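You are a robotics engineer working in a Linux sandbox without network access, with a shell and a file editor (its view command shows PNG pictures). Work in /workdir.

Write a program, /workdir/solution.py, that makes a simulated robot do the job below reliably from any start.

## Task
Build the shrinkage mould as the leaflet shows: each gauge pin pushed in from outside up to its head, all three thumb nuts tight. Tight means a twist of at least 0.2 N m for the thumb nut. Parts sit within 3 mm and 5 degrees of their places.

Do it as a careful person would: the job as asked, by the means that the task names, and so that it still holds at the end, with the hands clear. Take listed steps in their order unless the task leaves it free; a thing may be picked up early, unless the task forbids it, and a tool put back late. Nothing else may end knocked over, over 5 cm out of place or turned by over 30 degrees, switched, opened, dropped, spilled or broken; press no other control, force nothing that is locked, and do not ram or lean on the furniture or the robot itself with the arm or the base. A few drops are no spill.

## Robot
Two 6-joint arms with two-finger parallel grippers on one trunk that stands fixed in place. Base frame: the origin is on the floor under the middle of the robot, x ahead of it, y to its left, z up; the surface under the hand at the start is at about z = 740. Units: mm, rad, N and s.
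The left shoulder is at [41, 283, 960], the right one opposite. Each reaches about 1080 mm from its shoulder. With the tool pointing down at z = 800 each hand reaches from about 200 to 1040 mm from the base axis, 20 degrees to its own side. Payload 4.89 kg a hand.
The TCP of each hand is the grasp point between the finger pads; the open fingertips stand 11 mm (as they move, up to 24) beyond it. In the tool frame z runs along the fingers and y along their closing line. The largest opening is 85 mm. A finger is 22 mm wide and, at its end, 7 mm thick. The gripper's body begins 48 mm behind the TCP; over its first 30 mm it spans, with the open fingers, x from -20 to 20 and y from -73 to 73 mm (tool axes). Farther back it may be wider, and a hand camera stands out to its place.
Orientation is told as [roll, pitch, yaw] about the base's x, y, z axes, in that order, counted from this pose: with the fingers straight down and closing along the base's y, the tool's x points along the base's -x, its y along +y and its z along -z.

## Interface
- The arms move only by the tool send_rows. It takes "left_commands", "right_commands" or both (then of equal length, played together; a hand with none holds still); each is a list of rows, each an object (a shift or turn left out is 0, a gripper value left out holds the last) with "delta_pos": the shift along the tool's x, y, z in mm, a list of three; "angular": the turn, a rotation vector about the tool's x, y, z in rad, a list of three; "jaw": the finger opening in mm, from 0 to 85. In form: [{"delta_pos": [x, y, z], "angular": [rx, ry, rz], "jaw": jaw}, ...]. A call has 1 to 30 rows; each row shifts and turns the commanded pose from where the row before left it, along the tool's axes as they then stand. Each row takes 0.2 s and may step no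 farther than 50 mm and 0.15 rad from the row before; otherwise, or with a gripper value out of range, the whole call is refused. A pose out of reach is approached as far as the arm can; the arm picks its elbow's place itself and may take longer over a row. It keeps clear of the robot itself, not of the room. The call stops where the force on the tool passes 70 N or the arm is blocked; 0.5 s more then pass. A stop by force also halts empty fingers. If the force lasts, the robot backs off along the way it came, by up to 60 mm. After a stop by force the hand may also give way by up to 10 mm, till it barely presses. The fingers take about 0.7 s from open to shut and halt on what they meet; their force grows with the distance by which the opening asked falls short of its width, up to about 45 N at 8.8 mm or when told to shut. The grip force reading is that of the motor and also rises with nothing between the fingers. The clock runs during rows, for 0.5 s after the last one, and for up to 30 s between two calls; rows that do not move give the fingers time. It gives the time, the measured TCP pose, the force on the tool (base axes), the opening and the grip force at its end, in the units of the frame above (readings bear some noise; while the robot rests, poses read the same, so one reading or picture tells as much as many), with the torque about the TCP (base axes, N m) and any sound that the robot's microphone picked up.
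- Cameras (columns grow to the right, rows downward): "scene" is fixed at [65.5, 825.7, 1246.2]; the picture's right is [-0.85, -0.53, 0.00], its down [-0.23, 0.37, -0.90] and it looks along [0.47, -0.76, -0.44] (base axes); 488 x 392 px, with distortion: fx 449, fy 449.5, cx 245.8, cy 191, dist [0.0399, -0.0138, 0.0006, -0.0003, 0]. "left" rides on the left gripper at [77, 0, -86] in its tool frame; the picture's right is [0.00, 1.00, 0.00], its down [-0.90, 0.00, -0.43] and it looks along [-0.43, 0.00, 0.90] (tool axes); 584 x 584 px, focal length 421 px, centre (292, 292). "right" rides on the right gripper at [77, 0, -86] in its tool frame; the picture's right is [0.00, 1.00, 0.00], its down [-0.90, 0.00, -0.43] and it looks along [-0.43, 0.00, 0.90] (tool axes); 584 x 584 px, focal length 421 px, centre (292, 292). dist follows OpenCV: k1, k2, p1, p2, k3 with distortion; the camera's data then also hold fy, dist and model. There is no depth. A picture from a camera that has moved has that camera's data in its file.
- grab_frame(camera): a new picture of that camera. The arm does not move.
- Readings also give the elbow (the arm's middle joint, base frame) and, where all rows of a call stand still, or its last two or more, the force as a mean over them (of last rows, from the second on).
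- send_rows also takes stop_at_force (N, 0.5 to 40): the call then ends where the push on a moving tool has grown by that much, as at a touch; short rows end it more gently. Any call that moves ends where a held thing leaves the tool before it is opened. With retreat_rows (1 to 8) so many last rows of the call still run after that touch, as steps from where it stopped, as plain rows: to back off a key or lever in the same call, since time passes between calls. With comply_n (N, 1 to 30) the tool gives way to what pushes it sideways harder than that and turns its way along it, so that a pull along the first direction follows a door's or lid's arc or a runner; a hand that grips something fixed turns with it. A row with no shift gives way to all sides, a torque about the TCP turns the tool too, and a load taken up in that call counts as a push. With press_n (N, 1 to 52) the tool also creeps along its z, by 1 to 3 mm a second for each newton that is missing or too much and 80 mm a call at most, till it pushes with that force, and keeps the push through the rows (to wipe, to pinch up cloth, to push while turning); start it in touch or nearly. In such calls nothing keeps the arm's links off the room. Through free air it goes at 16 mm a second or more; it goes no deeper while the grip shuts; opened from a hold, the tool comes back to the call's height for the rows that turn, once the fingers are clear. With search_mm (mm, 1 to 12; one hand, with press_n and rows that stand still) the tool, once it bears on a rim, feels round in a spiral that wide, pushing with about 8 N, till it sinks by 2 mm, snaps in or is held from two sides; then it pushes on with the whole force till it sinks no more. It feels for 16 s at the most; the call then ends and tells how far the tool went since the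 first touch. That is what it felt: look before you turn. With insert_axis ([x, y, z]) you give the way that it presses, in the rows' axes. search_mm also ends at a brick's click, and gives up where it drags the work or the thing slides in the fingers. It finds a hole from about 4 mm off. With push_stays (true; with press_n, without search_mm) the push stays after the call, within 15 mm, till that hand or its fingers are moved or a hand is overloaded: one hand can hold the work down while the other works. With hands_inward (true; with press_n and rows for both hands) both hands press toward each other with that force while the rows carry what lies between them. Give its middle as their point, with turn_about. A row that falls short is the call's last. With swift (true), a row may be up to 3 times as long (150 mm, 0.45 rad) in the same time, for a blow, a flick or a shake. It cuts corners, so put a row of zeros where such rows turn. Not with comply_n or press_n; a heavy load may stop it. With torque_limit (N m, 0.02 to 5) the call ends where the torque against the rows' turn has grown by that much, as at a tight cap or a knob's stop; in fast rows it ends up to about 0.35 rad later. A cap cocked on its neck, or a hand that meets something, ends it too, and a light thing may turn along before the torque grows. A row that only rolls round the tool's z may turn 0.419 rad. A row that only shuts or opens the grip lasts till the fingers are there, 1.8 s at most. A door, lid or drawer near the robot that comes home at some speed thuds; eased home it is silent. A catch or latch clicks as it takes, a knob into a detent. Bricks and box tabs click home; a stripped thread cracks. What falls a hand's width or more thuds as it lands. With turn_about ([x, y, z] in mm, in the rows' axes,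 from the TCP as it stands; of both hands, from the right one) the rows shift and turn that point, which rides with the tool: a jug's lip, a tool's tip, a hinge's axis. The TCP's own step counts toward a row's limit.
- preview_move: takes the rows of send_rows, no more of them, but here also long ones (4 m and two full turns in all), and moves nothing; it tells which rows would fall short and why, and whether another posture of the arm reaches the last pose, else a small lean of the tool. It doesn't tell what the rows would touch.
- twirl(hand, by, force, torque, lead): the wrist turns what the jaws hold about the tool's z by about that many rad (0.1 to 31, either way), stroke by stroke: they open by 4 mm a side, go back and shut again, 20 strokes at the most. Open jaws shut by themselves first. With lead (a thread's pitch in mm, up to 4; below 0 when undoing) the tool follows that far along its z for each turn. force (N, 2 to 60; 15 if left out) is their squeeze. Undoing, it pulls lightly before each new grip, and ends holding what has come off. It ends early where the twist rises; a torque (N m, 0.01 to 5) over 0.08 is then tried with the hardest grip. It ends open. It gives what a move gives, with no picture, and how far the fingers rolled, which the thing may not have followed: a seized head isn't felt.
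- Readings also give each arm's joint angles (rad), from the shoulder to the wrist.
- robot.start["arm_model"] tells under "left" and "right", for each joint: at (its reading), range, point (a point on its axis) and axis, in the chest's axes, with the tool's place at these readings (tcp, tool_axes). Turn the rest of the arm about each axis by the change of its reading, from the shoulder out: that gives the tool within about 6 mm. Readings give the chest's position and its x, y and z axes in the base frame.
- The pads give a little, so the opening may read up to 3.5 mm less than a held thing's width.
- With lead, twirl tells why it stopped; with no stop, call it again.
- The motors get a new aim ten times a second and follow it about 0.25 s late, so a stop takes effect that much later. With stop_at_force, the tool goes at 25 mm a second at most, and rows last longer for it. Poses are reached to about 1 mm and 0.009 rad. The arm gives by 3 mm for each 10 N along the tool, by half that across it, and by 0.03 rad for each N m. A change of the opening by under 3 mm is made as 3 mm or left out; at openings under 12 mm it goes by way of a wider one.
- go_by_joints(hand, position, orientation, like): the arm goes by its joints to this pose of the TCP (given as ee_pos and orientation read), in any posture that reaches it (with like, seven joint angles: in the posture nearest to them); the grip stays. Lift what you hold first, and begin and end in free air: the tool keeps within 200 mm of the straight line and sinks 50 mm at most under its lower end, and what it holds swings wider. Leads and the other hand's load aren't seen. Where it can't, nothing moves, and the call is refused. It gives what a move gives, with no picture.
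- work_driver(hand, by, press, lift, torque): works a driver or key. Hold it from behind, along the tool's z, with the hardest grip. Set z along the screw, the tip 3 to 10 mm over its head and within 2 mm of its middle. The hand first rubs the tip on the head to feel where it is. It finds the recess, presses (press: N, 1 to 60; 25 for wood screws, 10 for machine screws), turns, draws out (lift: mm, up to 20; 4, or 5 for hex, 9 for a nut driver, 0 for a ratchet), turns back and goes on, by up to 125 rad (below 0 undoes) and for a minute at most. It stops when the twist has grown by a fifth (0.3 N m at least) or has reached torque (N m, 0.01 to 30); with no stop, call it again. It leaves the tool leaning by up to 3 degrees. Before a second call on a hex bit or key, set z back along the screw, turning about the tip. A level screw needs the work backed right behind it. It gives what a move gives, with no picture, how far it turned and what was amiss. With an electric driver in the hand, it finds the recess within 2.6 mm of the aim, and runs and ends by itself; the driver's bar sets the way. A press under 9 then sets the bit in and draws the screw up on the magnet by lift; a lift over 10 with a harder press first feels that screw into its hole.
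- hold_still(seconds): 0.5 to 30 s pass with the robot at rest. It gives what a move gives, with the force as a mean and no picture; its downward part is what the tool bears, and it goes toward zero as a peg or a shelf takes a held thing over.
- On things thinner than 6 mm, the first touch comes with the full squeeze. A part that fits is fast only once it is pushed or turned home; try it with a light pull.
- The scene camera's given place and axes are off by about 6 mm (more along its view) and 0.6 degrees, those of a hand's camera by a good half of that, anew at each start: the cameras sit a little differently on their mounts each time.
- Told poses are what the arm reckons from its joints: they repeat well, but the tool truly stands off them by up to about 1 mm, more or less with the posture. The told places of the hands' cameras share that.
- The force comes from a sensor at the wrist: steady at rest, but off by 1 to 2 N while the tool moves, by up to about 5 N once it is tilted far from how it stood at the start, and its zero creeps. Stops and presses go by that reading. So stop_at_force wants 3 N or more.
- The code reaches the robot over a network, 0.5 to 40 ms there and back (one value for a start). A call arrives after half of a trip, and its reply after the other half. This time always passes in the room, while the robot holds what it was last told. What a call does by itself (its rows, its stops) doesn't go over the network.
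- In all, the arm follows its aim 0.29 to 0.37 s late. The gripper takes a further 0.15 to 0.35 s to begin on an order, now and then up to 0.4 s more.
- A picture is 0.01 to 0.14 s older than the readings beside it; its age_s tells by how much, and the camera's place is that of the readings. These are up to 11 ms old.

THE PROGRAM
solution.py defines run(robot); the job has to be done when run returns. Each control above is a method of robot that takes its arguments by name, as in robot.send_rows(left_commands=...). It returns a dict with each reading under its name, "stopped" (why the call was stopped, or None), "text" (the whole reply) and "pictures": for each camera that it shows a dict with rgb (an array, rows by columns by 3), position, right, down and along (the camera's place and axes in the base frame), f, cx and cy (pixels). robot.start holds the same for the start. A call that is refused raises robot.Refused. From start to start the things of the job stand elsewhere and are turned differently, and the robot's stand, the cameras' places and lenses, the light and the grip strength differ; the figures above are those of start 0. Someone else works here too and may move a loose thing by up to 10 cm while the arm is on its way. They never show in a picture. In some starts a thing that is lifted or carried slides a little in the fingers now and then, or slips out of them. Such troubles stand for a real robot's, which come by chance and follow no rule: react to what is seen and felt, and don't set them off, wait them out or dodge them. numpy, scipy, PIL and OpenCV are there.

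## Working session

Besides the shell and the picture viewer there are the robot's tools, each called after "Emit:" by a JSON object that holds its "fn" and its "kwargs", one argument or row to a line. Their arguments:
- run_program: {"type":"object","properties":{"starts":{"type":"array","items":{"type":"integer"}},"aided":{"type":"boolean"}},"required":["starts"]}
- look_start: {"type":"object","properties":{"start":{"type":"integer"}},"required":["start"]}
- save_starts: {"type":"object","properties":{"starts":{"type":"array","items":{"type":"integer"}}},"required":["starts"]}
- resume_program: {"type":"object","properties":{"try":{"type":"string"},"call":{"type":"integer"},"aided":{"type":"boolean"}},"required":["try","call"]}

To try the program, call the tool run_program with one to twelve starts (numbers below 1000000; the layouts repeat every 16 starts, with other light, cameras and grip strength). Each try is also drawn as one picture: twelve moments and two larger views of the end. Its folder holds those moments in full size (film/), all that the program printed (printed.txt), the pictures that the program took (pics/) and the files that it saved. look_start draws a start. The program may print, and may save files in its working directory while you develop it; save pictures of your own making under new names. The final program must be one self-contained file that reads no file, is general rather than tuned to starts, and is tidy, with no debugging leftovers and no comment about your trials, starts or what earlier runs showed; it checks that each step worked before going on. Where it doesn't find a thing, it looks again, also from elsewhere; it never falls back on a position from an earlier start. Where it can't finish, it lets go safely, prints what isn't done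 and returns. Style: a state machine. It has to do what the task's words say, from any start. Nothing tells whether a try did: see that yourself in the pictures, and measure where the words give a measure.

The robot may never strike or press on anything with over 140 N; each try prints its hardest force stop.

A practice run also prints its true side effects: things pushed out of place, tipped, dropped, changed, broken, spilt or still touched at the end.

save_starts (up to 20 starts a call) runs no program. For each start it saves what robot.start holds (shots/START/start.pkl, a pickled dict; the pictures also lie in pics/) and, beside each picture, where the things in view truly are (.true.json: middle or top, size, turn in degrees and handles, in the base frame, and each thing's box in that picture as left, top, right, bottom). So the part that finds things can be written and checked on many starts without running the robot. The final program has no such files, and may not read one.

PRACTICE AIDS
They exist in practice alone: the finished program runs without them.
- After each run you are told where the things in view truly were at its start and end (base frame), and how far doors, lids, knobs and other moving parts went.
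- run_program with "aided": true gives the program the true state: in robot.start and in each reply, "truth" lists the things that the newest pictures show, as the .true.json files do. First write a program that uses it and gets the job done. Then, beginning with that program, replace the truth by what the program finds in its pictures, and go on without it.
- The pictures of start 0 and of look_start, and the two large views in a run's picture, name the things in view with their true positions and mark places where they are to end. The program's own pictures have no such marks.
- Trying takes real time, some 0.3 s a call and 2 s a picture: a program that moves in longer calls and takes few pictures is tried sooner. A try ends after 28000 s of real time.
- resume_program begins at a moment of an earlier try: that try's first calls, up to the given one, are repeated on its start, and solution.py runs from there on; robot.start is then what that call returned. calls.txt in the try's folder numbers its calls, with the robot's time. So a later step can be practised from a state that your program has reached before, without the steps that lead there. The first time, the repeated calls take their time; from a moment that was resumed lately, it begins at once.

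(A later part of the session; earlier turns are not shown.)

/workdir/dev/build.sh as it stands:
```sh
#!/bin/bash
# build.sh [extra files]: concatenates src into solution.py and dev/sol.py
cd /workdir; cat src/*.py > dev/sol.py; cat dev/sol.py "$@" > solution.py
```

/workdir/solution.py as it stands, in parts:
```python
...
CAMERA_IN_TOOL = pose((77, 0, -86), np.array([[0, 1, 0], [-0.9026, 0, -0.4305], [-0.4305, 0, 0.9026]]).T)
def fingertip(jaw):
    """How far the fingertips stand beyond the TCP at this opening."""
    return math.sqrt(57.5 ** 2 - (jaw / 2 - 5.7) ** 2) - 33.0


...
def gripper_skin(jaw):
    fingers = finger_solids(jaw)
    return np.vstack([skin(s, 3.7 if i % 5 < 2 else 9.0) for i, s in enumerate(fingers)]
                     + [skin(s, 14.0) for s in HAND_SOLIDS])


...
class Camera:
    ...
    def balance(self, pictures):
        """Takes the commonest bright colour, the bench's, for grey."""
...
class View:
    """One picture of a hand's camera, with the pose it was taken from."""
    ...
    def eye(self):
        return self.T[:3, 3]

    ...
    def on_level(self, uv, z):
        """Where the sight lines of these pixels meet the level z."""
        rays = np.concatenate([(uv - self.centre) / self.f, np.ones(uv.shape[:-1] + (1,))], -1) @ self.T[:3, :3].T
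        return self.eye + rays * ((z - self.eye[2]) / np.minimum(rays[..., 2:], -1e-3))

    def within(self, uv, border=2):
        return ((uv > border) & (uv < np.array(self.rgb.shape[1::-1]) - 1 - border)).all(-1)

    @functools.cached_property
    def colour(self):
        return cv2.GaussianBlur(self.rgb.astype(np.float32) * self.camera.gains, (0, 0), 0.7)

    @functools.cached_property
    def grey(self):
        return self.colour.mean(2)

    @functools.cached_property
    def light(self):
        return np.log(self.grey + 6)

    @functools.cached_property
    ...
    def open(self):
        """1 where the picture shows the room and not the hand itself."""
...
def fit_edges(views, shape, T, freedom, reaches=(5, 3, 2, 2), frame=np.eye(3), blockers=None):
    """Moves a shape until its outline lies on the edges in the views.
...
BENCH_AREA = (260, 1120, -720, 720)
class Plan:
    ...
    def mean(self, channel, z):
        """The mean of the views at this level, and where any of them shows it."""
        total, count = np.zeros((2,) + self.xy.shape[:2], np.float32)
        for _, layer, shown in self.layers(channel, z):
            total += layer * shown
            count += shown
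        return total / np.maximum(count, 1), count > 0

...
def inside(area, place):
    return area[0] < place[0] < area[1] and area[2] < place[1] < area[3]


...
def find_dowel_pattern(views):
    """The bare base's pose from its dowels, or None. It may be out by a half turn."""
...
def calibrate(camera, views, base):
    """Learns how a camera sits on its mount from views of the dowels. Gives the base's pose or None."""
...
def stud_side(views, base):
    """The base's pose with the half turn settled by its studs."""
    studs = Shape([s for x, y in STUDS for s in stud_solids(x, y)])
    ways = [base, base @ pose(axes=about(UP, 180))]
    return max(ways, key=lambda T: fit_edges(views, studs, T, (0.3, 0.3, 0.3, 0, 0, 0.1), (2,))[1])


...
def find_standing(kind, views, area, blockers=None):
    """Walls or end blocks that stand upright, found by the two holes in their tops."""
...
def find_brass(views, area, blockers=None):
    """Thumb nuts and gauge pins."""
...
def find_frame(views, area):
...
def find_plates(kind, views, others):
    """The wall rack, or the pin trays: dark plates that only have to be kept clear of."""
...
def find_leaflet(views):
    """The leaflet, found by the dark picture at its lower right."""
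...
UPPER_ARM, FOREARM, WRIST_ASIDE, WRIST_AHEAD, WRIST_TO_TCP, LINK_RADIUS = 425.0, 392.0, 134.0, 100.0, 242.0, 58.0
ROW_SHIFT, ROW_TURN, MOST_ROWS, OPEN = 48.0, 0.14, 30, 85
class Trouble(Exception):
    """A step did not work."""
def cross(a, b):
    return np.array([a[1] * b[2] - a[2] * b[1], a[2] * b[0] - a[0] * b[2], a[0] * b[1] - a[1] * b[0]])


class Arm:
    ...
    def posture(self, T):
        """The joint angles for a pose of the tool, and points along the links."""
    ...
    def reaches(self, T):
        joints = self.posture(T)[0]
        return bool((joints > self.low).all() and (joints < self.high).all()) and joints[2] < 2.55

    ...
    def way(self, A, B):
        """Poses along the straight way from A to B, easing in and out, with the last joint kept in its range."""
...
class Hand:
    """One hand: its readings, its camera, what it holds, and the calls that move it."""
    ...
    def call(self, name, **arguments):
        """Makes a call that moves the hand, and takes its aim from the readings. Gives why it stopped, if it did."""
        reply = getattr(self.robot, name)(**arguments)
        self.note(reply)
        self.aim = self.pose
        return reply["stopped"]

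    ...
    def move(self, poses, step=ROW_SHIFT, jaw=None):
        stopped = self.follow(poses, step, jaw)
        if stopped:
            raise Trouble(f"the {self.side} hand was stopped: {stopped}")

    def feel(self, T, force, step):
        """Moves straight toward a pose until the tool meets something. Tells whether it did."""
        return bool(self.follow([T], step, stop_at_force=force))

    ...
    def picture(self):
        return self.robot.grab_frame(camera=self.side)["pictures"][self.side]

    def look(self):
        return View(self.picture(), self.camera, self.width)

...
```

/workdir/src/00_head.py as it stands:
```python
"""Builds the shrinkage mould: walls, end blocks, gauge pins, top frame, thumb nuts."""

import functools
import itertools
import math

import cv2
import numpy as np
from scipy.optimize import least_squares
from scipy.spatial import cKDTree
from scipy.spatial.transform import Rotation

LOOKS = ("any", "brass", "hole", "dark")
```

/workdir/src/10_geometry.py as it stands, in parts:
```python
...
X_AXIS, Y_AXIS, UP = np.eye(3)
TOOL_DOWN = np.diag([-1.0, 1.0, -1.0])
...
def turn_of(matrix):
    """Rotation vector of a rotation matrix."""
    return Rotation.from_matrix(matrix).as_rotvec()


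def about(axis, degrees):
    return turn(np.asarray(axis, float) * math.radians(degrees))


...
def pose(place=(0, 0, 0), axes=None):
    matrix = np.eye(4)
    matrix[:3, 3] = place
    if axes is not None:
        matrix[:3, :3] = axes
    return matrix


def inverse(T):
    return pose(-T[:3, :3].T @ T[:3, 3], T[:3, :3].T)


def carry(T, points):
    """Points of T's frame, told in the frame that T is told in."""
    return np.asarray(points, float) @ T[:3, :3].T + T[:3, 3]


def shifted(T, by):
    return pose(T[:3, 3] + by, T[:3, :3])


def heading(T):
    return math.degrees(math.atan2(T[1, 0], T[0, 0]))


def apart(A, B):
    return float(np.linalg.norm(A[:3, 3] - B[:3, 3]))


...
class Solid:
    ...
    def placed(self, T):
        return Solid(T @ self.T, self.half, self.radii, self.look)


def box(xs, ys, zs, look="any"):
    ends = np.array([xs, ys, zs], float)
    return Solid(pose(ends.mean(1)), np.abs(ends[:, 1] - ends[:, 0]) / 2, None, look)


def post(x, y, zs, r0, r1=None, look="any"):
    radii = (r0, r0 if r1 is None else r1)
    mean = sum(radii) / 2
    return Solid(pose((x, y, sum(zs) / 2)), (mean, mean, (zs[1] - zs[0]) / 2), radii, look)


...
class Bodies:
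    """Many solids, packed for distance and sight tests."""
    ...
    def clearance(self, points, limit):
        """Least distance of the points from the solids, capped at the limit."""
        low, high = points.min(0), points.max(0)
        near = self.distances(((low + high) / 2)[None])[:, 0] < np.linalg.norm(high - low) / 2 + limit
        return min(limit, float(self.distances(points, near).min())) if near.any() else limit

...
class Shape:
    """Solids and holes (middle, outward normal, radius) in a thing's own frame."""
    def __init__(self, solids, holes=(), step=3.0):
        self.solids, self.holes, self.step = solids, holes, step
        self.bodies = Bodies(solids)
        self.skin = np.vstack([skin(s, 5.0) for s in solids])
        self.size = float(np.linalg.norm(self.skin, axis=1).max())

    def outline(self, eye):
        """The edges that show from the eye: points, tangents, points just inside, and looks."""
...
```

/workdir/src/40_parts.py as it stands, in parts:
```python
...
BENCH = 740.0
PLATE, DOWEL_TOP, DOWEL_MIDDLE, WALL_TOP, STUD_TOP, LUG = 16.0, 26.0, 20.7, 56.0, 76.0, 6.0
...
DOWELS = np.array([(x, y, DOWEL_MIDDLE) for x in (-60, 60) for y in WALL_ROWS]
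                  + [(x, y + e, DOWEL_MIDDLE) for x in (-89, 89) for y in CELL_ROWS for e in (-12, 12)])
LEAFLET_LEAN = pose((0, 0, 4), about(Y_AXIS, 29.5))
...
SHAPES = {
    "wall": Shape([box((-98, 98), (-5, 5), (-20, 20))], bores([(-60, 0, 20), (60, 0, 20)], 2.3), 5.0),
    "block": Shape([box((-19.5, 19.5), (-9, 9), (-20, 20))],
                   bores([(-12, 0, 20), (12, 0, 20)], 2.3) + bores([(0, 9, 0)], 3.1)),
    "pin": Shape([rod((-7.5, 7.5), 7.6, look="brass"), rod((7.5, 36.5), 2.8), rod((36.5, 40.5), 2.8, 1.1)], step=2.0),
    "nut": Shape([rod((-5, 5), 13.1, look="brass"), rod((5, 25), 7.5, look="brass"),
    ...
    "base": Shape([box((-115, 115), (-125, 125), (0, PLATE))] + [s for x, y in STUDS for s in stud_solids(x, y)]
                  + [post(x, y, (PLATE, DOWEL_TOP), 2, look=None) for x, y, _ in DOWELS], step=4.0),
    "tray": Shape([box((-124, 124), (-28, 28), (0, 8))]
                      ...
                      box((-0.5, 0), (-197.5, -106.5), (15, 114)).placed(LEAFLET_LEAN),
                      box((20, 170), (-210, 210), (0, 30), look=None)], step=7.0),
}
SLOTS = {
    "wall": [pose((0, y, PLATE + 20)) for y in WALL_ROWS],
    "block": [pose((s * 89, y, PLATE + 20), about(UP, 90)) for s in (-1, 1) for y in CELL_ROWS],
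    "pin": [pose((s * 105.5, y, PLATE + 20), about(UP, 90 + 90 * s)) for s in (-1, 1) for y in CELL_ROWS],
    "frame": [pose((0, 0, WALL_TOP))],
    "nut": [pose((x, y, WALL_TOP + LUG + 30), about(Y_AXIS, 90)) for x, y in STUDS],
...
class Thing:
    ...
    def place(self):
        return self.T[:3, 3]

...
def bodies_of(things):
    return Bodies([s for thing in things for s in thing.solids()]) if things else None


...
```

```bash
cd /workdir; python3 - <<'E'
p='/workdir/src/10_geometry.py'; s=open(p).read()
s=s.replace('''        self.skin = np.vstack([skin(s, 5.0) for s in solids])
        self.size = float(np.linalg.norm(self.skin, axis=1).max())
''','''
    @functools.cached_property
    def skin(self):
        return np.vstack([skin(s, 5.0) for s in self.solids])
''')
open(p,'w').write(s)
p='/workdir/src/40_parts.py'; s=open(p).read()
s=s.replace('''[post(x, y, (PLATE, DOWEL_TOP), 2, look=None) for x, y, _ in DOWELS]''','''[post(x, y, (PLATE, DOWEL_TOP - 1), 2, look="brass") for x, y, _ in DOWELS]''')
s=s.replace('''box((20, 170), (-210, 210), (0, 30), look=None)]''','''box((2, 70), (-210, 210), (0, 300), look=None).placed(LEAFLET_LEAN),
                      box((70, 190), (-210, 210), (0, 200), look=None)]''')
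open(p,'w').write(s)
p='/workdir/src/00_head.py'; s=open(p).read()
s=s.replace("import functools\n","import collections\nimport functools\n")
open(p,'w').write(s)
E
cat > src/55_bench.py <<'E'


# --------------------------------------------------------------------------- what is on the bench

BENCH_SOLID = box((100, 1400), (-1000, 1000), (BENCH - 60, BENCH))


def find_parts(views, area, known):
    """The loose parts that the views show within an area, among the things that are known already."""
    blockers = bodies_of(known)
    parts = find_frame(views, area) + find_brass(views, area, blockers)
    parts += find_standing("wall", views, area, blockers) + find_standing("block", views, area, blockers)
    return [settled(part) for part in parts
            if inside(area, part.place) and blockers.clearance(part.place[None], 9) > (-9 if part.kind == "frame" else 2)]


def settled(thing):
    """The thing, lifted out of the bench where its measured pose dips into it."""
    dip = BENCH - carry(thing.T, thing.shape.skin)[:, 2].min()
    return Thing(thing.kind, shifted(thing.T, UP * max(dip - 0.5, 0)), thing.score)


class Bench:
    """The base with the parts fitted to it, the loose parts, and the things that only stand in the way."""

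    def __init__(self):
        self.base, self.fitted, self.loose, self.fixtures = None, {}, [], []

    def mould(self):
        return [Thing("base", self.base)] + [Thing(kind, self.base @ T) for (kind, _), T in self.fitted.items()]

    def things(self, without=None):
        return (self.mould() if self.base is not None else []) + [t for t in self.loose if t is not without] + self.fixtures

    def bodies(self, without=None):
        return Bodies([BENCH_SOLID] + [s for thing in self.things(without) for s in thing.solids()])

    def ceiling(self):
        """The level above which only the leaflet is in the way."""
        tops = [carry(t.T, t.shape.skin)[:, 2].max() for t in self.things() if t.kind != "leaflet"]
        return max(tops + [BENCH + STUD_TOP]) + 14

    def mould_shape(self):
        solids, holes = list(SHAPES["base"].solids), []
        for (kind, _), T in self.fitted.items():
            solids += [s.placed(T) for s in SHAPES[kind].solids]
            holes += [(carry(T, middle), T[:3, :3] @ normal, radius) for middle, normal, radius in SHAPES[kind].holes]
        return Shape(solids, holes, 5.0)

    def free_slots(self, kind):
        return [(kind, index) for index in range(len(SLOTS[kind])) if (kind, index) not in self.fitted]

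    def next_kind(self):
        return next((kind for kind in SLOTS if self.free_slots(kind)), None)

    def slot_pose(self, slot):
        return self.base @ SLOTS[slot[0]][slot[1]]
E
cat > src/70_planning.py <<'E'


# --------------------------------------------------------------------------- planning grips and ways

Grip = collections.namedtuple("Grip", "cost held width opening")
Move = collections.namedtuple("Move", "cost hand thing grip goal slot")
Choices = collections.namedtuple("Choices", "widths along depth lean slack")

# For each kind: its widths across its own axes, then each choice with its cost: where along it the pads take it,
# how far past that place the fingertips reach, how far the tool leans, and how much wider the fingers open first.
GRIP_CHOICES = {
    "wall": Choices({1: 10, 2: 40}, {0: 0, 12: 1.5, -12: 1.5, 25: 4, -25: 4, 40: 9, -40: 9},
                    {7: 0, 2.5: 0.5, -4: 1.5, -14: 6}, {0: 0, 15: 3, -15: 3, 30: 6, -30: 6}, {16: 0, 9: 0.7, 5: 2}),
    "block": Choices({0: 39, 1: 18, 2: 40}, {0: 0, 6: 2, -6: 2}, {6: 0, 0: 0.5, -10: 3},
                     {0: 0, 15: 3, -15: 3, 30: 5, -30: 5, 45: 7, -45: 7}, {16: 0, 9: 0.7, 5: 2}),
    "pin": Choices({1: 15.2}, {-6.5: 0, -5: 0.5, -9: 1, 0: 2, 6: 3, -13: 5}, {5.2: 0, 3.5: 2, 2: 5},
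                   {0: 0, 15: 3, -15: 3, 35: 4, -35: 4}, {14: 0, 8: 0.7, 4.5: 2}),
    "nut": Choices({1: 26.2}, {0: 0, -3: 1, 3: 1}, {6: 0, 4.5: 0.3, 2.5: 2},
                   {0: 0, 30: 1, -30: 1, 38: 1, -38: 1, 45: 1, -45: 1, 20: 2, -20: 2}, {16: 0, 9: 0.7, 5: 2}),
    "frame": Choices({1: 55}, {0: 0, 15: 2, -15: 2}, {-7: 0}, {0: 0, 15: 3, -15: 3, 30: 6, -30: 6}, {16: 0, 9: 1}),
}
RELEASE_SLACK, LEAST_GAP, AMPLE_GAP = 8.0, 0.8, 5.0


def is_upright_round(thing):
    return thing.kind in ("pin", "nut") and abs(thing.T[2, 0]) > 0.9


def grips_for(thing):
    """The ways to take a thing as it lies, the handiest first."""
    choices, down, grips = GRIP_CHOICES[thing.kind], -thing.T[2, :3], []
    if is_upright_round(thing):
        closings = [(about(X_AXIS, roll) @ Y_AXIS, choices.widths[1]) for roll in range(0, 360, 20)]
        choices = choices._replace(along={0: 0}, lean={0: 0})
    else:
        closings = [(sign * np.eye(3)[k], width) for k, width in choices.widths.items() for sign in (1, -1)]
    for y, width in closings:
        if abs(y @ down) < 0.35:
            straight = max((s * axis for axis in np.eye(3) for s in (1, -1) if abs(axis @ y) < 1e-6), key=lambda a: a @ down)
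            for lean, lean_cost in choices.lean.items():
                z = about(y, lean) @ straight
                axes = np.column_stack([cross(y, z), y, z])
                for (along, a), (depth, b) in itertools.product(choices.along.items(), choices.depth.items()):
                    held = inverse(pose(along * (X_AXIS - y[0] * y) + (depth - fingertip(width)) * z, axes))
                    grips += [Grip(lean_cost + a + b + c, held, width, width + slack) for slack, c in choices.slack.items()]
    return sorted(grips, key=lambda grip: grip.cost)


def lifted(T, points, level):
    """The pose, raised as far as it takes to bring all these points of it above a level."""
    return shifted(T, UP * max(0.0, level - carry(T, points)[:, 2].min()))


def fitting_poses(bench, slot):
    """All the poses in which a part is right in its slot."""
    T = bench.slot_pose(slot)
    if slot[0] == "nut":
        return [T @ pose(axes=about(X_AXIS, roll)) for roll in range(0, 360, 30)]
    return [T, T @ pose(axes=about(UP, 180))] if slot[0] in ("wall", "block") else [T]


def entry_of(kind, goal):
    """The pose from which a part goes straight into its slot."""
    return goal @ pose((-39, 0, 0)) if kind == "pin" else goal


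class Planner:
    """Chooses hands, grips and ways that are within reach and clear of what is on the bench."""

    def __init__(self, bench, without=None):
        self.bench, self.bodies, self.ceiling = bench, bench.bodies(without), bench.ceiling()

    def gap(self, hand, T, points, limit):
        links = hand.arm.posture(T)[1]
        return min(self.bodies.clearance(carry(T, points), limit),
                   self.bodies.clearance(links, LINK_RADIUS + limit) - LINK_RADIUS)

    def strain(self, hand, T, openings, hanging):
        """The cost of standing at a pose and of hovering over it, or None where the hand can't."""
        above = shifted(T, UP * max(0.0, self.ceiling + hanging - T[2, 3]))
        if not (hand.arm.reaches(T) and hand.arm.reaches(above)):
            return None
        gap = AMPLE_GAP
        for opening in openings:
            gap = self.gap(hand, T, gripper_skin(round(opening)), gap)
            if gap < LEAST_GAP:
                return None
        joints = hand.arm.posture(above)[0]
        return AMPLE_GAP - gap + 6 * max(0.7 - joints[2], 0) + 3 * max(abs(joints[5]) - 2.5, 0) + 0.1 * abs(joints[5])

    def hanging(self, thing, grip, T):
        """How far under the TCP the fingertips or the held thing reach, with the thing in this pose."""
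        tool = T @ inverse(grip.held)
        return max(27.0, tool[2, 3] - (T[2, :3] @ thing.shape.skin.T).min() - T[2, 3])

    def taking(self, hand, thing, grip):
        tool = thing.T @ inverse(grip.held)
        strain = self.strain(hand, tool, (grip.opening, grip.width), self.hanging(thing, grip, thing.T))
        if strain is None:
            return None
        return strain + 0.3 * np.linalg.norm(turn_of(hand.aim[:3, :3].T @ tool[:3, :3])) + apart(hand.aim, tool) / 600

    def putting(self, hand, thing, grip, goal, slot):
        total = 0.0
        for T in (goal, entry_of(thing.kind, goal)) if slot and thing.kind == "pin" else (goal,):
            strain = self.strain(hand, T @ inverse(grip.held), (grip.width + RELEASE_SLACK,), self.hanging(thing, grip, T))
            if strain is None:
                return None
            total = max(total, strain)
        return total

    def best_goal(self, hand, thing, grip, goals):
        """The cheapest (cost, goal, slot) for a thing in this grip, or None."""
        best, z = None, grip.held[2, :3]
        for extra, goal, slot in goals:
            if best and extra >= best[0] - 0.3:
                break
            if goal[2, :3] @ z < (-0.999 if slot and thing.kind == "nut" else -0.3):
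                cost = self.putting(hand, thing, grip, goal, slot)
                if cost is not None and (best is None or cost + extra < best[0]):
                    best = cost + extra, goal, slot
        return best

    def best_move(self, hands, thing, goals, bound=np.inf):
        """The cheapest way to take a thing and bring it to one of the goals, if that costs less than the bound."""
        best, goal_of = None, {}
        for grip in grips_for(thing):
            if grip.cost >= bound - 0.5:
                break
            for hand in hands:
                key = hand.side, grip.held.tobytes()
                taking = self.taking(hand, thing, grip) if goal_of.get(key, True) else None
                if taking is not None and grip.cost + taking < bound:
                    if key not in goal_of:
                        goal_of[key] = self.best_goal(hand, thing, grip, goals)
                    if goal_of[key] and grip.cost + taking + goal_of[key][0] < bound:
                        bound = grip.cost + taking + goal_of[key][0]
                        best = Move(bound, hand, thing, grip, *goal_of[key][1:])
        return best

    def slot_goals(self, kind):
        return [(0.0, goal, slot) for slot in self.bench.free_slots(kind) for goal in fitting_poses(self.bench, slot)]

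    def route(self, hand, B, jaw=None):
        """Poses that lead the hand up, across and down to B, or None."""
        points = np.vstack([hand.outline(jaw), gripper_skin(20)[::4]])
        A, (start, end) = hand.aim, (lifted(T, points, self.ceiling) for T in (hand.aim, B))
        if not (hand.arm.reaches(B) and hand.arm.reaches(end)):
            return None
        needed = min(self.gap(hand, T, points, 10) for T in (start, end)) - 1
        for pull, rise in ((0, 0), (0, 35), (70, 20), (150, 20), (260, 40), (150, 200)):
            detour = [shifted(T, (-min(pull, max(T[0, 3] - 450, 0)), 0, rise)) for T in (start, end)] if rise else []
            stations = [start, *detour, end]
            across = [T for a, b in itertools.pairwise(stations) for T in hand.arm.way(a, b)]
            if all(hand.arm.reaches(T) for T in across) and all(self.gap(hand, T, points, 10) > needed for T in across):
                return ([start] if apart(A, start) > 1 else []) + across + ([B] if apart(end, B) > 0 else [])
        return None
E
cat > src/80_job.py <<'E'


# --------------------------------------------------------------------------- the job

SURVEY_LEVEL = 1045.0
SURVEY = ((470, 340, 10), (470, 110, 10), (640, 200, 8), (780, 25, 0), (830, 150, 0), (850, 330, 0), (850, 520, 0),
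          (670, 540, 8), (450, 540, 10))
CALIBRATION = ((0, 25, 0), (70, 25, 0), (40, -10, 0), (0, 15, 25), (0, 15, -25), (-40, -10, 0), (-70, 25, 0),
               (0, -5, 0), (0, -25, 0), (60, -25, 0), (-60, -25, 0), (0, -15, 20), (0, -15, -20))
PARKING = (400, 660, 1060)


def tool_pose(place, yaw=0, pitch=0, roll=0):
    return pose(place, about(UP, yaw) @ about(Y_AXIS, pitch) @ about(X_AXIS, roll) @ TOOL_DOWN)


def aimed_at(place, distance, yaw, pitch, roll):
    """The tool's pose that has a place in the clear upper middle of its camera's picture."""
    T = tool_pose((0, 0, 0), yaw, pitch, roll)
    return shifted(T, place - carry(T @ CAMERA_IN_TOOL, (0, -0.13 * distance, distance)))


class Job:
    """The state machine. Each state is a method that does one step, checks it, and gives the next state."""

    def __init__(self, robot):
        self.hands = [Hand(robot, side) for side in ("left", "right")]
        self.bench, self.move, self.busy = Bench(), None, None

    def run(self):
        state = self.survey
        while state:
            print(f"[{state.__name__}]")
            state = state()

    # ----- moving

    def travel(self, hand, T, jaw=None):
        """Takes a hand to a pose over the top of everything, with the other hand out of the way."""
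        if self.busy not in (None, hand):
            self.travel(self.busy, tool_pose(PARKING * self.busy.arm.flip), OPEN)
        self.busy = hand
        poses = Planner(self.bench).route(hand, T, jaw)
        if poses is None:
            raise Trouble(f"the {hand.side} hand has no clear way")
        hand.move(poses, jaw=jaw)

    # ----- getting to know the bench

    def survey(self):
        pictures = {}
        self.hands[1].move(self.hands[1].arm.way(self.hands[1].aim, tool_pose(PARKING * self.hands[1].arm.flip)))
        for hand in self.hands:
            pictures[hand] = []
            for x, y, pitch in SURVEY:
                hand.move(hand.arm.way(hand.aim, tool_pose((x, y, SURVEY_LEVEL) * hand.arm.flip, 0, pitch)))
                pictures[hand].append(hand.picture())
            hand.camera.balance([picture["rgb"] for picture in pictures[hand]])
        views = {hand: [View(picture, hand.camera, OPEN) for picture in pictures[hand]] for hand in self.hands}
        everything = sum(views.values(), [])
        base = find_dowel_pattern(everything)
        self.bench.fixtures = find_leaflet(everything)
        if base is None or not self.bench.fixtures:
            raise Trouble("the base or the leaflet is not to be seen")
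        found = []
        for hand in self.hands:
            close = self.views_of_base(hand, base)
            found.append(calibrate(hand.camera, views[hand] + close, base))
            if found[-1] is None:
                raise Trouble(f"the {hand.side} camera could not be calibrated")
            found[-1] = stud_side(close, found[-1])
            print(hand.side, len(close), found[-1][:3, 3], heading(found[-1]), hand.camera.mount[:3, 3])
        middle = np.r_[np.mean([T[:2, 3] for T in found], axis=0), BENCH]
        self.bench.base = pose(middle, found[0][:3, :3])
        for hand, T in zip(self.hands, found):
            hand.camera.offset = middle - T[:3, 3]
            hand.aim = shifted(hand.aim, hand.camera.offset)
        everything = [View(picture, hand.camera, OPEN) for hand in self.hands for picture in pictures[hand]]
        self.bench.fixtures = find_leaflet(everything)
        self.bench.loose = find_parts(everything, BENCH_AREA, self.bench.things())
        for kind in ("rack", "tray"):
            large = [t for t in self.bench.things() if t.kind in ("base", "frame", "rack")]
            self.bench.fixtures += find_plates(kind, everything, large)
        return self.choose

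    def views_of_base(self, hand, base):
        views = []
        for angles in CALIBRATION:
            for distance in (260, 320, 380):
                T = aimed_at(base[:3, 3], distance, *angles)
                planner = Planner(self.bench)
                if len(views) < 6 and planner.gap(hand, T, hand.outline(), 25) >= 25 and planner.route(hand, T):
                    self.travel(hand, T)
                    views.append(hand.look())
                    break
        return views

    def choose(self):
        return None
E
cat > dev/e4.py <<'E'

np.set_printoptions(precision=2,suppress=True,linewidth=200)
def run(robot):
    job=Job(robot); job.run()
    for t in job.bench.things(): print(t.kind,'%.2f'%t.score,t.place,'%.0f'%heading(t.T))
    for hand in job.hands:
        for yaw in (0,90):
            p=carry(job.bench.base,(0,0,PLATE))
            T=tool_pose(p+UP*(fingertip(10)+8),yaw)
            job.travel(hand,lifted(T,gripper_skin(20),job.bench.ceiling()),jaw=14)
            v=hand.look(); B,sc=fit_edges([v],job.bench.mould_shape(),job.bench.base,(2,2,1,0,0,1))
            print(hand.side,'fit',sc,B[:3,3]-job.bench.base[:3,3],heading(B)-heading(job.bench.base),'cam-ee',(inverse(hand.pose)@v.tool)[:3,3],turn_of((inverse(hand.pose)@v.tool)[:3,:3])*1e3,'ee-aim',hand.pose[:3,3]-hand.aim[:3,3])
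            hand.move([T]); f0=hand.force
            hit=hand.feel(shifted(T,-14*UP),4,1.0); hand.call('hold_still',seconds=0.5); v=hand.look()
            print('   touch',hit,hand.width,'tip by ee %.2f by cam %.2f'%(hand.pose[2,3]-B[2,3]-PLATE,v.tool[2,3]-B[2,3]-PLATE),hand.force-f0,'model %.2f'%fingertip(hand.width))
            hand.move([T])
E
dev/build.sh dev/e4.py; python3 -c "import ast;ast.parse(open('/workdir/solution.py').read())"
```

```text
(no output)
```

Emit:
{"fn": "run_program", "kwargs": {
  "starts": [1,4,12,14]
}}

```text
start 1: the program ran to its end; ended at 195 s after 95 calls; force stops 0; side effects: none; picture: runs/006_start1/film.png
truly, at the start (base frame, mm): mould base middle [745.0, -34.0, 778.0], turned 92.0 degrees; mould wall middle [674.0, -290.0, 768.0], turned -90.0 degrees; mould wall middle [720.0, -290.0, 768.0], turned -90.0 degrees; mould wall middle [766.0, -290.0, 768.0], turned -90.0 degrees; mould wall middle [812.0, -290.0, 768.0], turned -90.0 degrees; end block middle [869.0, -286.0, 760.0], turned 26.0 degrees; gauge pin middle [591.0, 436.0, 748.0], turned -22.0 degrees; end block middle [571.0, 34.0, 760.0], turned 132.0 degrees; gauge pin middle [461.0, 243.0, 748.0], turned -99.0 degrees; end block middle [564.0, -546.0, 760.0], turned -95.0 degrees; gauge pin middle [519.0, 143.0, 748.0], turned 134.0 degrees; end block middle [604.0, -317.0, 760.0], turned 29.0 degrees; gauge pin middle [603.0, -398.0, 748.0], turned -157.0 degrees; end block middle [713.0, -482.0, 760.0], turned -105.0 degrees; gauge pin middle [533.0, -82.0, 748.0], turned 68.0 degrees; end block middle [696.0, -434.0, 760.0], turned 96.0 degrees
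truly, at the end (base frame, mm): mould base middle [745.0, -34.0, 778.0], turned 92.0 degrees; mould wall middle [674.0, -290.0, 768.0], turned -90.0 degrees; mould wall middle [720.0, -290.0, 768.0], turned -90.0 degrees; mould wall middle [766.0, -290.0, 768.0], turned -90.0 degrees; mould wall middle [812.0, -290.0, 768.0], turned -90.0 degrees; end block middle [869.0, -286.0, 760.0], turned 26.0 degrees; gauge pin middle [591.0, 436.0, 748.0], turned -22.0 degrees; end block middle [571.0, 34.0, 760.0], turned 132.0 degrees; gauge pin middle [461.0, 243.0, 748.0], turned -99.0 degrees; end block middle [564.0, -546.0, 760.0], turned -95.0 degrees; gauge pin middle [519.0, 143.0, 748.0], turned 134.0 degrees; end block middle [604.0, -317.0, 760.0], turned 29.0 degrees; gauge pin middle [603.0, -398.0, 748.0], turned -157.0 degrees; end block middle [713.0, -482.0, 760.0], turned -105.0 degrees; gauge pin middle [533.0, -82.0, 748.0], turned 68.0 degrees; end block middle [696.0, -434.0, 760.0], turned 96.0 degrees
[survey]
left 6 [745.04 -34.14 738.95] 92.05274758953128 [-0.83 -1.35 -5.  ]
right 6 [745.58 -33.72 739.75] 91.93754488602947 [ 1.02  0.46 -1.72]
[choose]
base 1.00 [745.31 -33.93 740.  ] 92
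frame 0.88 [728.7  226.92 740.5 ] -101
nut 0.90 [889.22 386.99 754.1 ] -103
nut 0.90 [814.25 523.55 753.96] -85
nut 0.86 [781.89 412.78 754.23] -128
pin 0.75 [507.9  154.26 748.25] -46
pin 0.75 [605.8  429.85 748.05] 158
pin 0.72 [539.27 -67.57 747.98] -113
pin 0.70 [ 583.06 -249.8   747.47] 20
pin 0.66 [ 588.2  -404.53  747.43] 24
pin 0.63 [457.67 227.61 747.69] 85
wall 0.85 [ 811.88 -290.74  767.36] 90
wall 0.85 [ 674.08 -290.51  767.35] 90
wall 0.83 [ 765.89 -290.63  767.64] 90
wall 0.80 [ 719.7  -290.49  767.93] 90
block 0.89 [ 869.25 -286.94  760.08] 116
block 0.87 [ 563.67 -547.09  759.56] 175
block 0.87 [571.37  33.75 760.39] 41
block 0.87 [ 713.13 -483.09  759.52] 165
block 0.85 [ 604.02 -317.35  759.55] 118
block 0.82 [ 696.47 -434.88  759.54] 6
leaflet 0.87 [903.97  26.74 740.  ] -2
rack 0.43 [ 742.3  -290.09  740.  ] 90
tray 0.80 [ 519.24 -300.17  740.  ] -90
tray 0.80 [512.85 315.37 740.  ] 92
left fit 0.7565952762581275 [ 0.14  0.04 -0.75] -0.035839044872361114 cam-ee [ 0.28 -0.13  0.91] [ 0.41  0.92 -0.82] ee-aim [0. 0. 0.]
   touch True 13.6 tip by ee 26.50 by cam 25.50 [ 0.1 -0.2  0.4] model 24.49
left fit 0.790323516779625 [ 0.1  -0.01 -0.46] -0.017955568286154744 cam-ee [0.05 0.59 1.04] [-0.04  1.79 -0.69] ee-aim [-0.4   0.41 -0.22]
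   touch True 13.6 tip by ee 26.21 by cam 24.99 [0.1 0.3 0.5] model 24.49
right fit 0.6149714045781326 [-0.12  0.2  -1.27] -0.1592003068350465 cam-ee [ 0.35  0.2  -0.26] [-0.53 -0.21  0.04] ee-aim [ 0.24 -0.21  0.09]
   touch True 13.9 tip by ee 25.43 by cam 25.75 [0.2 0.  0.1] model 24.49
right fit 0.7412155584155318 [-0.21 -0.38 -0.64] -0.08418955085973323 cam-ee [-0.05  0.59 -0.22] [-1.48  1.1  -0.59] ee-aim [0.01 0.09 0.01]
   touch True 13.9 tip by ee 24.99 by cam 25.21 [-0.7 -0.2  0.3] model 24.49

start 4: the program ran to its end; ended at 192 s after 95 calls; force stops 0; side effects: none; picture: runs/006_start4/film.png
truly, at the start (base frame, mm): mould base middle [718.0, 42.0, 778.0], turned 179.0 degrees; mould wall middle [832.0, -111.0, 760.0], turned -177.0 degrees; mould wall middle [770.0, -240.0, 768.0], turned -90.0 degrees; mould wall middle [816.0, -240.0, 768.0], turned -90.0 degrees; mould wall middle [935.0, -263.0, 765.0], turned 19.0 degrees; end block middle [667.0, -372.0, 760.0], turned 150.0 degrees; gauge pin middle [761.0, 547.0, 748.0], turned 92.0 degrees; end block middle [946.0, 15.0, 760.0], turned 131.0 degrees; gauge pin middle [548.0, 124.0, 748.0], turned 173.0 degrees; end block middle [671.0, -266.0, 760.0], turned -134.0 degrees; gauge pin middle [654.0, 283.0, 748.0], turned 140.0 degrees; end block middle [560.0, 15.0, 760.0], turned -89.0 degrees; gauge pin middle [556.0, -135.0, 756.0], turned 27.0 degrees; end block middle [545.0, -402.0, 760.0], turned -81.0 degrees; gauge pin middle [692.0, -436.0, 748.0], turned -94.0 degrees; end block middle [819.0, -426.0, 760.0], turned -68.0 degrees
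truly, at the end (base frame, mm): mould base middle [718.0, 42.0, 778.0], turned 179.0 degrees; mould wall middle [832.0, -111.0, 760.0], turned -177.0 degrees; mould wall middle [770.0, -240.0, 768.0], turned -90.0 degrees; mould wall middle [816.0, -240.0, 768.0], turned -90.0 degrees; mould wall middle [935.0, -263.0, 765.0], turned 19.0 degrees; end block middle [667.0, -372.0, 760.0], turned 150.0 degrees; gauge pin middle [761.0, 547.0, 748.0], turned 92.0 degrees; end block middle [946.0, 15.0, 760.0], turned 131.0 degrees; gauge pin middle [548.0, 124.0, 748.0], turned 173.0 degrees; end block middle [671.0, -266.0, 760.0], turned -134.0 degrees; gauge pin middle [654.0, 283.0, 748.0], turned 140.0 degrees; end block middle [560.0, 15.0, 760.0], turned -89.0 degrees; gauge pin middle [556.0, -135.0, 756.0], turned 27.0 degrees; end block middle [545.0, -402.0, 760.0], turned -81.0 degrees; gauge pin middle [692.0, -436.0, 748.0], turned -94.0 degrees; end block middle [819.0, -426.0, 760.0], turned -68.0 degrees
[survey]
left 6 [718.29  41.89 738.23] 179.55230046355166 [ 0.6   3.93 -4.38]
right 6 [718.74  41.71 739.77] 179.49305307877935 [-3.41 -0.74  2.07]
[choose]
base 1.00 [718.52  41.8  740.  ] 180
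frame 0.83 [830.13 325.44 739.87] -83
nut 0.89 [951.26 499.17 754.15] -1
nut 0.87 [704.22 455.75 753.94] 115
nut 0.86 [895.67 580.32 754.72] -62
pin 0.78 [641.59 293.51 748.58] -41
pin 0.68 [532.48 126.42 748.79] -10
pin 0.67 [ 553.21 -250.87  756.1 ] 92
pin 0.64 [760.39 564.37 747.69] -90
pin 0.64 [ 570.57 -127.93  756.19] -153
pin 0.57 [ 690.66 -451.79  747.4 ] 82
wall 0.87 [ 815.96 -240.24  767.56] 90
wall 0.86 [ 770.01 -240.18  767.46] 90
wall 0.84 [ 934.78 -263.15  764.57] 19
wall 0.82 [ 831.95 -111.07  759.83] 3
block 0.90 [559.88  15.16 760.46] 0
block 0.89 [946.55  15.61 759.56] 41
block 0.89 [ 666.63 -371.84  759.63] 60
block 0.88 [ 544.82 -401.6   759.98] 9
block 0.87 [ 818.93 -425.52  759.71] 22
block 0.84 [ 670.57 -265.69  759.97] 136
leaflet 0.89 [1008.72   82.47  740.  ] -7
rack 0.55 [ 792.4  -239.82  740.  ] 90
tray 0.80 [569.58 350.24 740.  ] 90
tray 0.76 [ 567.2  -241.29  740.  ] -94
left fit 0.7643086156152348 [ 0.5   0.   -0.37] 0.030145219268632673 cam-ee [-0.37  0.49  1.01] [ 0.41  0.69 -1.73] ee-aim [-0.22 -0.07 -0.35]
   touch True 13.9 tip by ee 26.24 by cam 25.13 [ 0.1 -0.1 -0.3] model 24.49
left fit 0.7946468010485628 [-0.06 -0.2  -0.49] -0.0847898309891093 cam-ee [-0.21  0.05  0.66] [-0.92  1.42 -1.91] ee-aim [0.08 0.16 0.33]
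   touch True 13.9 tip by ee 26.26 by cam 25.50 [-0.2  0.5 -0.1] model 24.49
right fit 0.70976363449865 [ 0.11  0.13 -0.38] -0.037137421463285136 cam-ee [-0.32  0.52 -0.16] [-0.4   1.17 -1.96] ee-aim [0. 0. 0.]
   touch True 13.9 tip by ee 25.01 by cam 25.29 [-0.5  1.1 -0.9] model 24.49
right fit 0.7592838954955861 [-0.12 -0.03 -1.05] -0.09610078579430592 cam-ee [-0.16 -0.02 -0.01] [-1.63  2.06 -0.59] ee-aim [-0.33  0.29 -0.  ]
   touch True 13.9 tip by ee 25.68 by cam 25.90 [ 0.5 -0.2  0. ] model 24.49

start 12: the program ran to its end; ended at 192 s after 95 calls; force stops 0; side effects: none; picture: runs/006_start12/film.png
truly, at the start (base frame, mm): mould base middle [725.0, -50.0, 778.0], turned -90.0 degrees; mould wall middle [683.0, -461.0, 745.0], turned -89.0 degrees; mould wall middle [721.0, -195.0, 760.0], turned -178.0 degrees; mould wall middle [938.0, -334.0, 760.0], turned 85.0 degrees; mould wall middle [862.0, -340.0, 768.0], turned -90.0 degrees; end block middle [549.0, -31.0, 760.0], turned -101.0 degrees; gauge pin middle [761.0, 470.0, 748.0], turned 82.0 degrees; end block middle [626.0, -565.0, 760.0], turned 101.0 degrees; gauge pin middle [743.0, 374.0, 748.0], turned -102.0 degrees; end block middle [842.0, -493.0, 760.0], turned 44.0 degrees; gauge pin middle [533.0, 127.0, 756.0], turned 81.0 degrees; end block middle [631.0, -391.0, 760.0], turned -68.0 degrees; gauge pin middle [562.0, -150.0, 748.0], turned -92.0 degrees; end block middle [548.0, -577.0, 760.0], turned -70.0 degrees; gauge pin middle [613.0, -330.0, 748.0], turned 115.0 degrees; end block middle [551.0, -527.0, 760.0], turned -128.0 degrees
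truly, at the end (base frame, mm): mould base middle [725.0, -50.0, 778.0], turned -90.0 degrees; mould wall middle [721.0, -195.0, 760.0], turned -178.0 degrees; mould wall middle [938.0, -334.0, 760.0], turned 85.0 degrees; mould wall middle [862.0, -340.0, 768.0], turned -90.0 degrees; end block middle [549.0, -31.0, 760.0], turned -101.0 degrees; gauge pin middle [761.0, 470.0, 748.0], turned 82.0 degrees; gauge pin middle [743.0, 374.0, 748.0], turned -102.0 degrees; gauge pin middle [533.0, 127.0, 756.0], turned 81.0 degrees; gauge pin middle [562.0, -150.0, 748.0], turned -92.0 degrees; filling frame middle [749.0, 196.0, 754.0], turned -96.0 degrees; thumb nut middle [669.0, 442.0, 753.0], turned -53.0 degrees; thumb nut middle [658.0, 339.0, 753.0], turned -44.0 degrees; thumb nut middle [864.0, 398.0, 753.0], turned 8.0 degrees; wall rack middle [793.0, -340.0, 750.0], turned -90.0 degrees; pin rest middle [566.0, 233.0, 749.0], turned -93.0 degrees; pin rest middle [558.0, -349.0, 749.0], turned -94.0 degrees
[survey]
left 6 [725.39 -50.42 738.85] -89.94018241940282 [-6.95  2.83 -1.96]
right 6 [725.42 -50.65 740.74] -90.13743787470344 [ 3.9  -1.16  1.74]
[choose]
base 1.00 [725.4  -50.53 740.  ] -90
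frame 0.82 [749.02 195.5  739.77] -96
nut 0.87 [852.37 395.52 754.62] 9
nut 0.86 [649.85 346.6  753.98] -44
nut 0.85 [661.69 451.25 754.76] -53
pin 0.78 [ 642.2  -454.91  748.31] -100
pin 0.71 [ 606.53 -315.66  747.47] -66
pin 0.69 [ 561.29 -166.28  748.22] 87
pin 0.68 [763.18 485.77 748.12] -100
pin 0.65 [739.38 357.51 748.82] 80
pin 0.57 [535.57 141.11 754.94] -97
wall 0.88 [ 721.25 -195.03  760.68] 1
wall 0.87 [ 938.27 -334.99  759.67] 85
wall 0.82 [ 862.27 -340.98  767.54] 90
block 0.89 [ 842.33 -494.07  760.52] 134
block 0.89 [549.76 -31.37 760.22] 169
block 0.88 [ 625.54 -565.66  760.27] 11
block 0.87 [ 548.07 -577.44  759.93] 20
block 0.86 [ 630.97 -391.8   759.88] 22
block 0.83 [ 550.67 -527.56  759.93] 142
leaflet 0.84 [997.18  64.05 740.  ] -8
rack 0.72 [ 788.75 -340.71  740.  ] 90
tray 0.74 [565.63 233.81 740.  ] 87
tray 0.71 [ 557.62 -350.06  740.  ] -94
left fit 0.6649664338993249 [ 0.1  -0.35 -0.22] 0.024692148181969742 cam-ee [-0.44 -0.04  0.74] [ 0.04  1.09 -0.2 ] ee-aim [ 0.16 -0.36 -0.36]
   touch True 13.6 tip by ee 25.78 by cam 24.92 [-0.5  0.   0.2] model 24.49
left fit 0.7689603673742964 [-0.06  0.17 -0.94] 0.02976393188350812 cam-ee [ 0.1  -0.1   1.19] [-1.09  1.21 -0.8 ] ee-aim [-0.36  0.01  0.09]
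   touch True 13.6 tip by ee 26.29 by cam 25.64 [ 0.  -0.1  0.1] model 24.49
right fit 0.7378312499114593 [-0.06  0.19 -0.38] -0.16809520861879435 cam-ee [-0.06 -0.11 -0.33] [-0.32 -0.02 -0.68] ee-aim [ 0.66 -0.12 -0.13]
   touch True 14.0 tip by ee 24.84 by cam 25.27 [-0.5 -0.2  0.4] model 24.49
right fit 0.7684017171699622 [-0.04 -0.12 -0.72] -0.15287490688554328 cam-ee [ 0.1   0.06 -0.13] [ 0.12  0.45 -1.25] ee-aim [-0.24  0.26  0.39]
   touch True 14.0 tip by ee 25.58 by cam 25.65 [ 0.3 -0.4  0.2] model 24.49

start 14: the program ran to its end; ended at 192 s after 95 calls; force stops 0; side effects: none; picture: runs/006_start14/film.png
truly, at the start (base frame, mm): mould base middle [790.0, 113.0, 778.0], turned 94.0 degrees; mould wall middle [722.0, -229.0, 768.0], turned -94.0 degrees; mould wall middle [768.0, -232.0, 768.0], turned -94.0 degrees; mould wall middle [813.0, -235.0, 768.0], turned -94.0 degrees; mould wall middle [852.0, -358.0, 767.0], turned 87.0 degrees; end block middle [647.0, -333.0, 760.0], turned 155.0 degrees; gauge pin middle [526.0, 389.0, 748.0], turned 89.0 degrees; end block middle [656.0, -63.0, 760.0], turned -42.0 degrees; gauge pin middle [588.0, 450.0, 756.0], turned 41.0 degrees; end block middle [1008.0, -181.0, 760.0], turned 131.0 degrees; gauge pin middle [524.0, 455.0, 750.0], turned 17.0 degrees; end block middle [661.0, -446.0, 760.0], turned -87.0 degrees; gauge pin middle [598.0, 9.0, 748.0], turned -83.0 degrees; end block middle [629.0, -244.0, 760.0], turned -9.0 degrees; gauge pin middle [644.0, -398.0, 748.0], turned -161.0 degrees; end block middle [788.0, -380.0, 760.0], turned -45.0 degrees
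truly, at the end (base frame, mm): mould base middle [790.0, 113.0, 778.0], turned 94.0 degrees; mould wall middle [722.0, -229.0, 768.0], turned -94.0 degrees; mould wall middle [768.0, -232.0, 768.0], turned -94.0 degrees; mould wall middle [813.0, -235.0, 768.0], turned -94.0 degrees; mould wall middle [852.0, -358.0, 767.0], turned 87.0 degrees; end block middle [647.0, -333.0, 760.0], turned 155.0 degrees; gauge pin middle [526.0, 389.0, 748.0], turned 89.0 degrees; end block middle [656.0, -63.0, 760.0], turned -42.0 degrees; gauge pin middle [588.0, 450.0, 756.0], turned 41.0 degrees; end block middle [1008.0, -181.0, 760.0], turned 131.0 degrees; gauge pin middle [524.0, 455.0, 750.0], turned 17.0 degrees; end block middle [661.0, -446.0, 760.0], turned -87.0 degrees; gauge pin middle [598.0, 9.0, 748.0], turned -83.0 degrees; end block middle [629.0, -244.0, 760.0], turned -9.0 degrees; gauge pin middle [644.0, -398.0, 748.0], turned -161.0 degrees; end block middle [788.0, -380.0, 760.0], turned -45.0 degrees
[survey]
left 6 [789.76 111.87 738.9 ] 93.7354175530573 [-0.24 -0.71 -3.07]
right 6 [789.29 112.62 739.22] 93.63285068208204 [ 1.81 -1.98  4.96]
[choose]
base 1.00 [789.52 112.25 740.  ] 94
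frame 0.84 [754.72 349.4  739.5 ] -90
nut 0.87 [827.15 468.29 754.09] 7
nut 0.86 [667.6  518.25 753.4 ] 68
nut 0.82 [977.05 512.62 753.47] 131
pin 0.70 [ 628.46 -404.03  748.16] 20
pin 0.69 [525.4  404.85 748.2 ] -93
pin 0.67 [747.48 -59.67 747.96] -48
pin 0.61 [599.54  -7.4  748.26] 98
pin 0.58 [598.76 460.07 756.09] -134
pin 0.50 [539.25 459.29 753.32] -87
wall 0.92 [ 851.83 -359.08  766.08] 87
wall 0.90 [ 813.1  -235.75  767.81] 86
wall 0.83 [ 721.2  -229.74  768.06] 86
wall 0.83 [ 767.19 -232.76  768.04] 86
block 0.92 [ 628.95 -244.38  759.55] 81
block 0.89 [ 645.99 -333.55  759.53] 65
block 0.87 [1007.68 -182.18  759.57] 41
block 0.87 [ 660.   -446.74  759.7 ] 2
block 0.84 [ 786.99 -381.1   759.55] 45
block 0.80 [655.37 -62.9  759.6 ] 48
leaflet 0.81 [974.52 109.59 740.  ] 8
rack 0.54 [ 789.89 -234.46  740.  ] 86
tray 0.73 [569.34 400.64 740.  ] 90
tray 0.70 [ 568.9  -200.93  740.  ] -90
left fit 0.6520785311482679 [ 0.37 -0.19 -0.87] -0.01223688992972427 cam-ee [-0.25 -0.25  0.69] [-0.43  1.39  1.67] ee-aim [0. 0. 0.]
   touch True 14.3 tip by ee 26.57 by cam 25.78 [-0.5  0.3 -0.2] model 24.48
left fit 0.7378579417511466 [-0.19 -0.05 -0.93] 0.03452314204027118 cam-ee [0.34 0.16 1.05] [-1.03 -0.68  1.71] ee-aim [-0.04 -0.13  0.12]
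   touch True 14.3 tip by ee 26.73 by cam 25.80 [-0.3  0.7  0.8] model 24.48
right fit 0.6708720626760123 [-0.14  0.44 -1.03] -0.1814858777978401 cam-ee [-0.12 -0.47 -0.44] [-0.66  2.1   1.94] ee-aim [0. 0. 0.]
   touch True 14.3 tip by ee 25.90 by cam 26.24 [-0.3  0.1  0. ] model 24.48
right fit 0.7642884590558232 [-0.6   0.05 -0.83] -0.09428958832756962 cam-ee [-0.03  0.55 -0.28] [-0.98 -0.01  1.59] ee-aim [0.08 0.06 0.33]
   touch True 14.3 tip by ee 25.91 by cam 26.38 [-0.1 -0.1 -0.7] model 24.48
```

```bash
cd /workdir; ls runs | tail -4
```

```text
006_start1
006_start12
006_start14
006_start4
```

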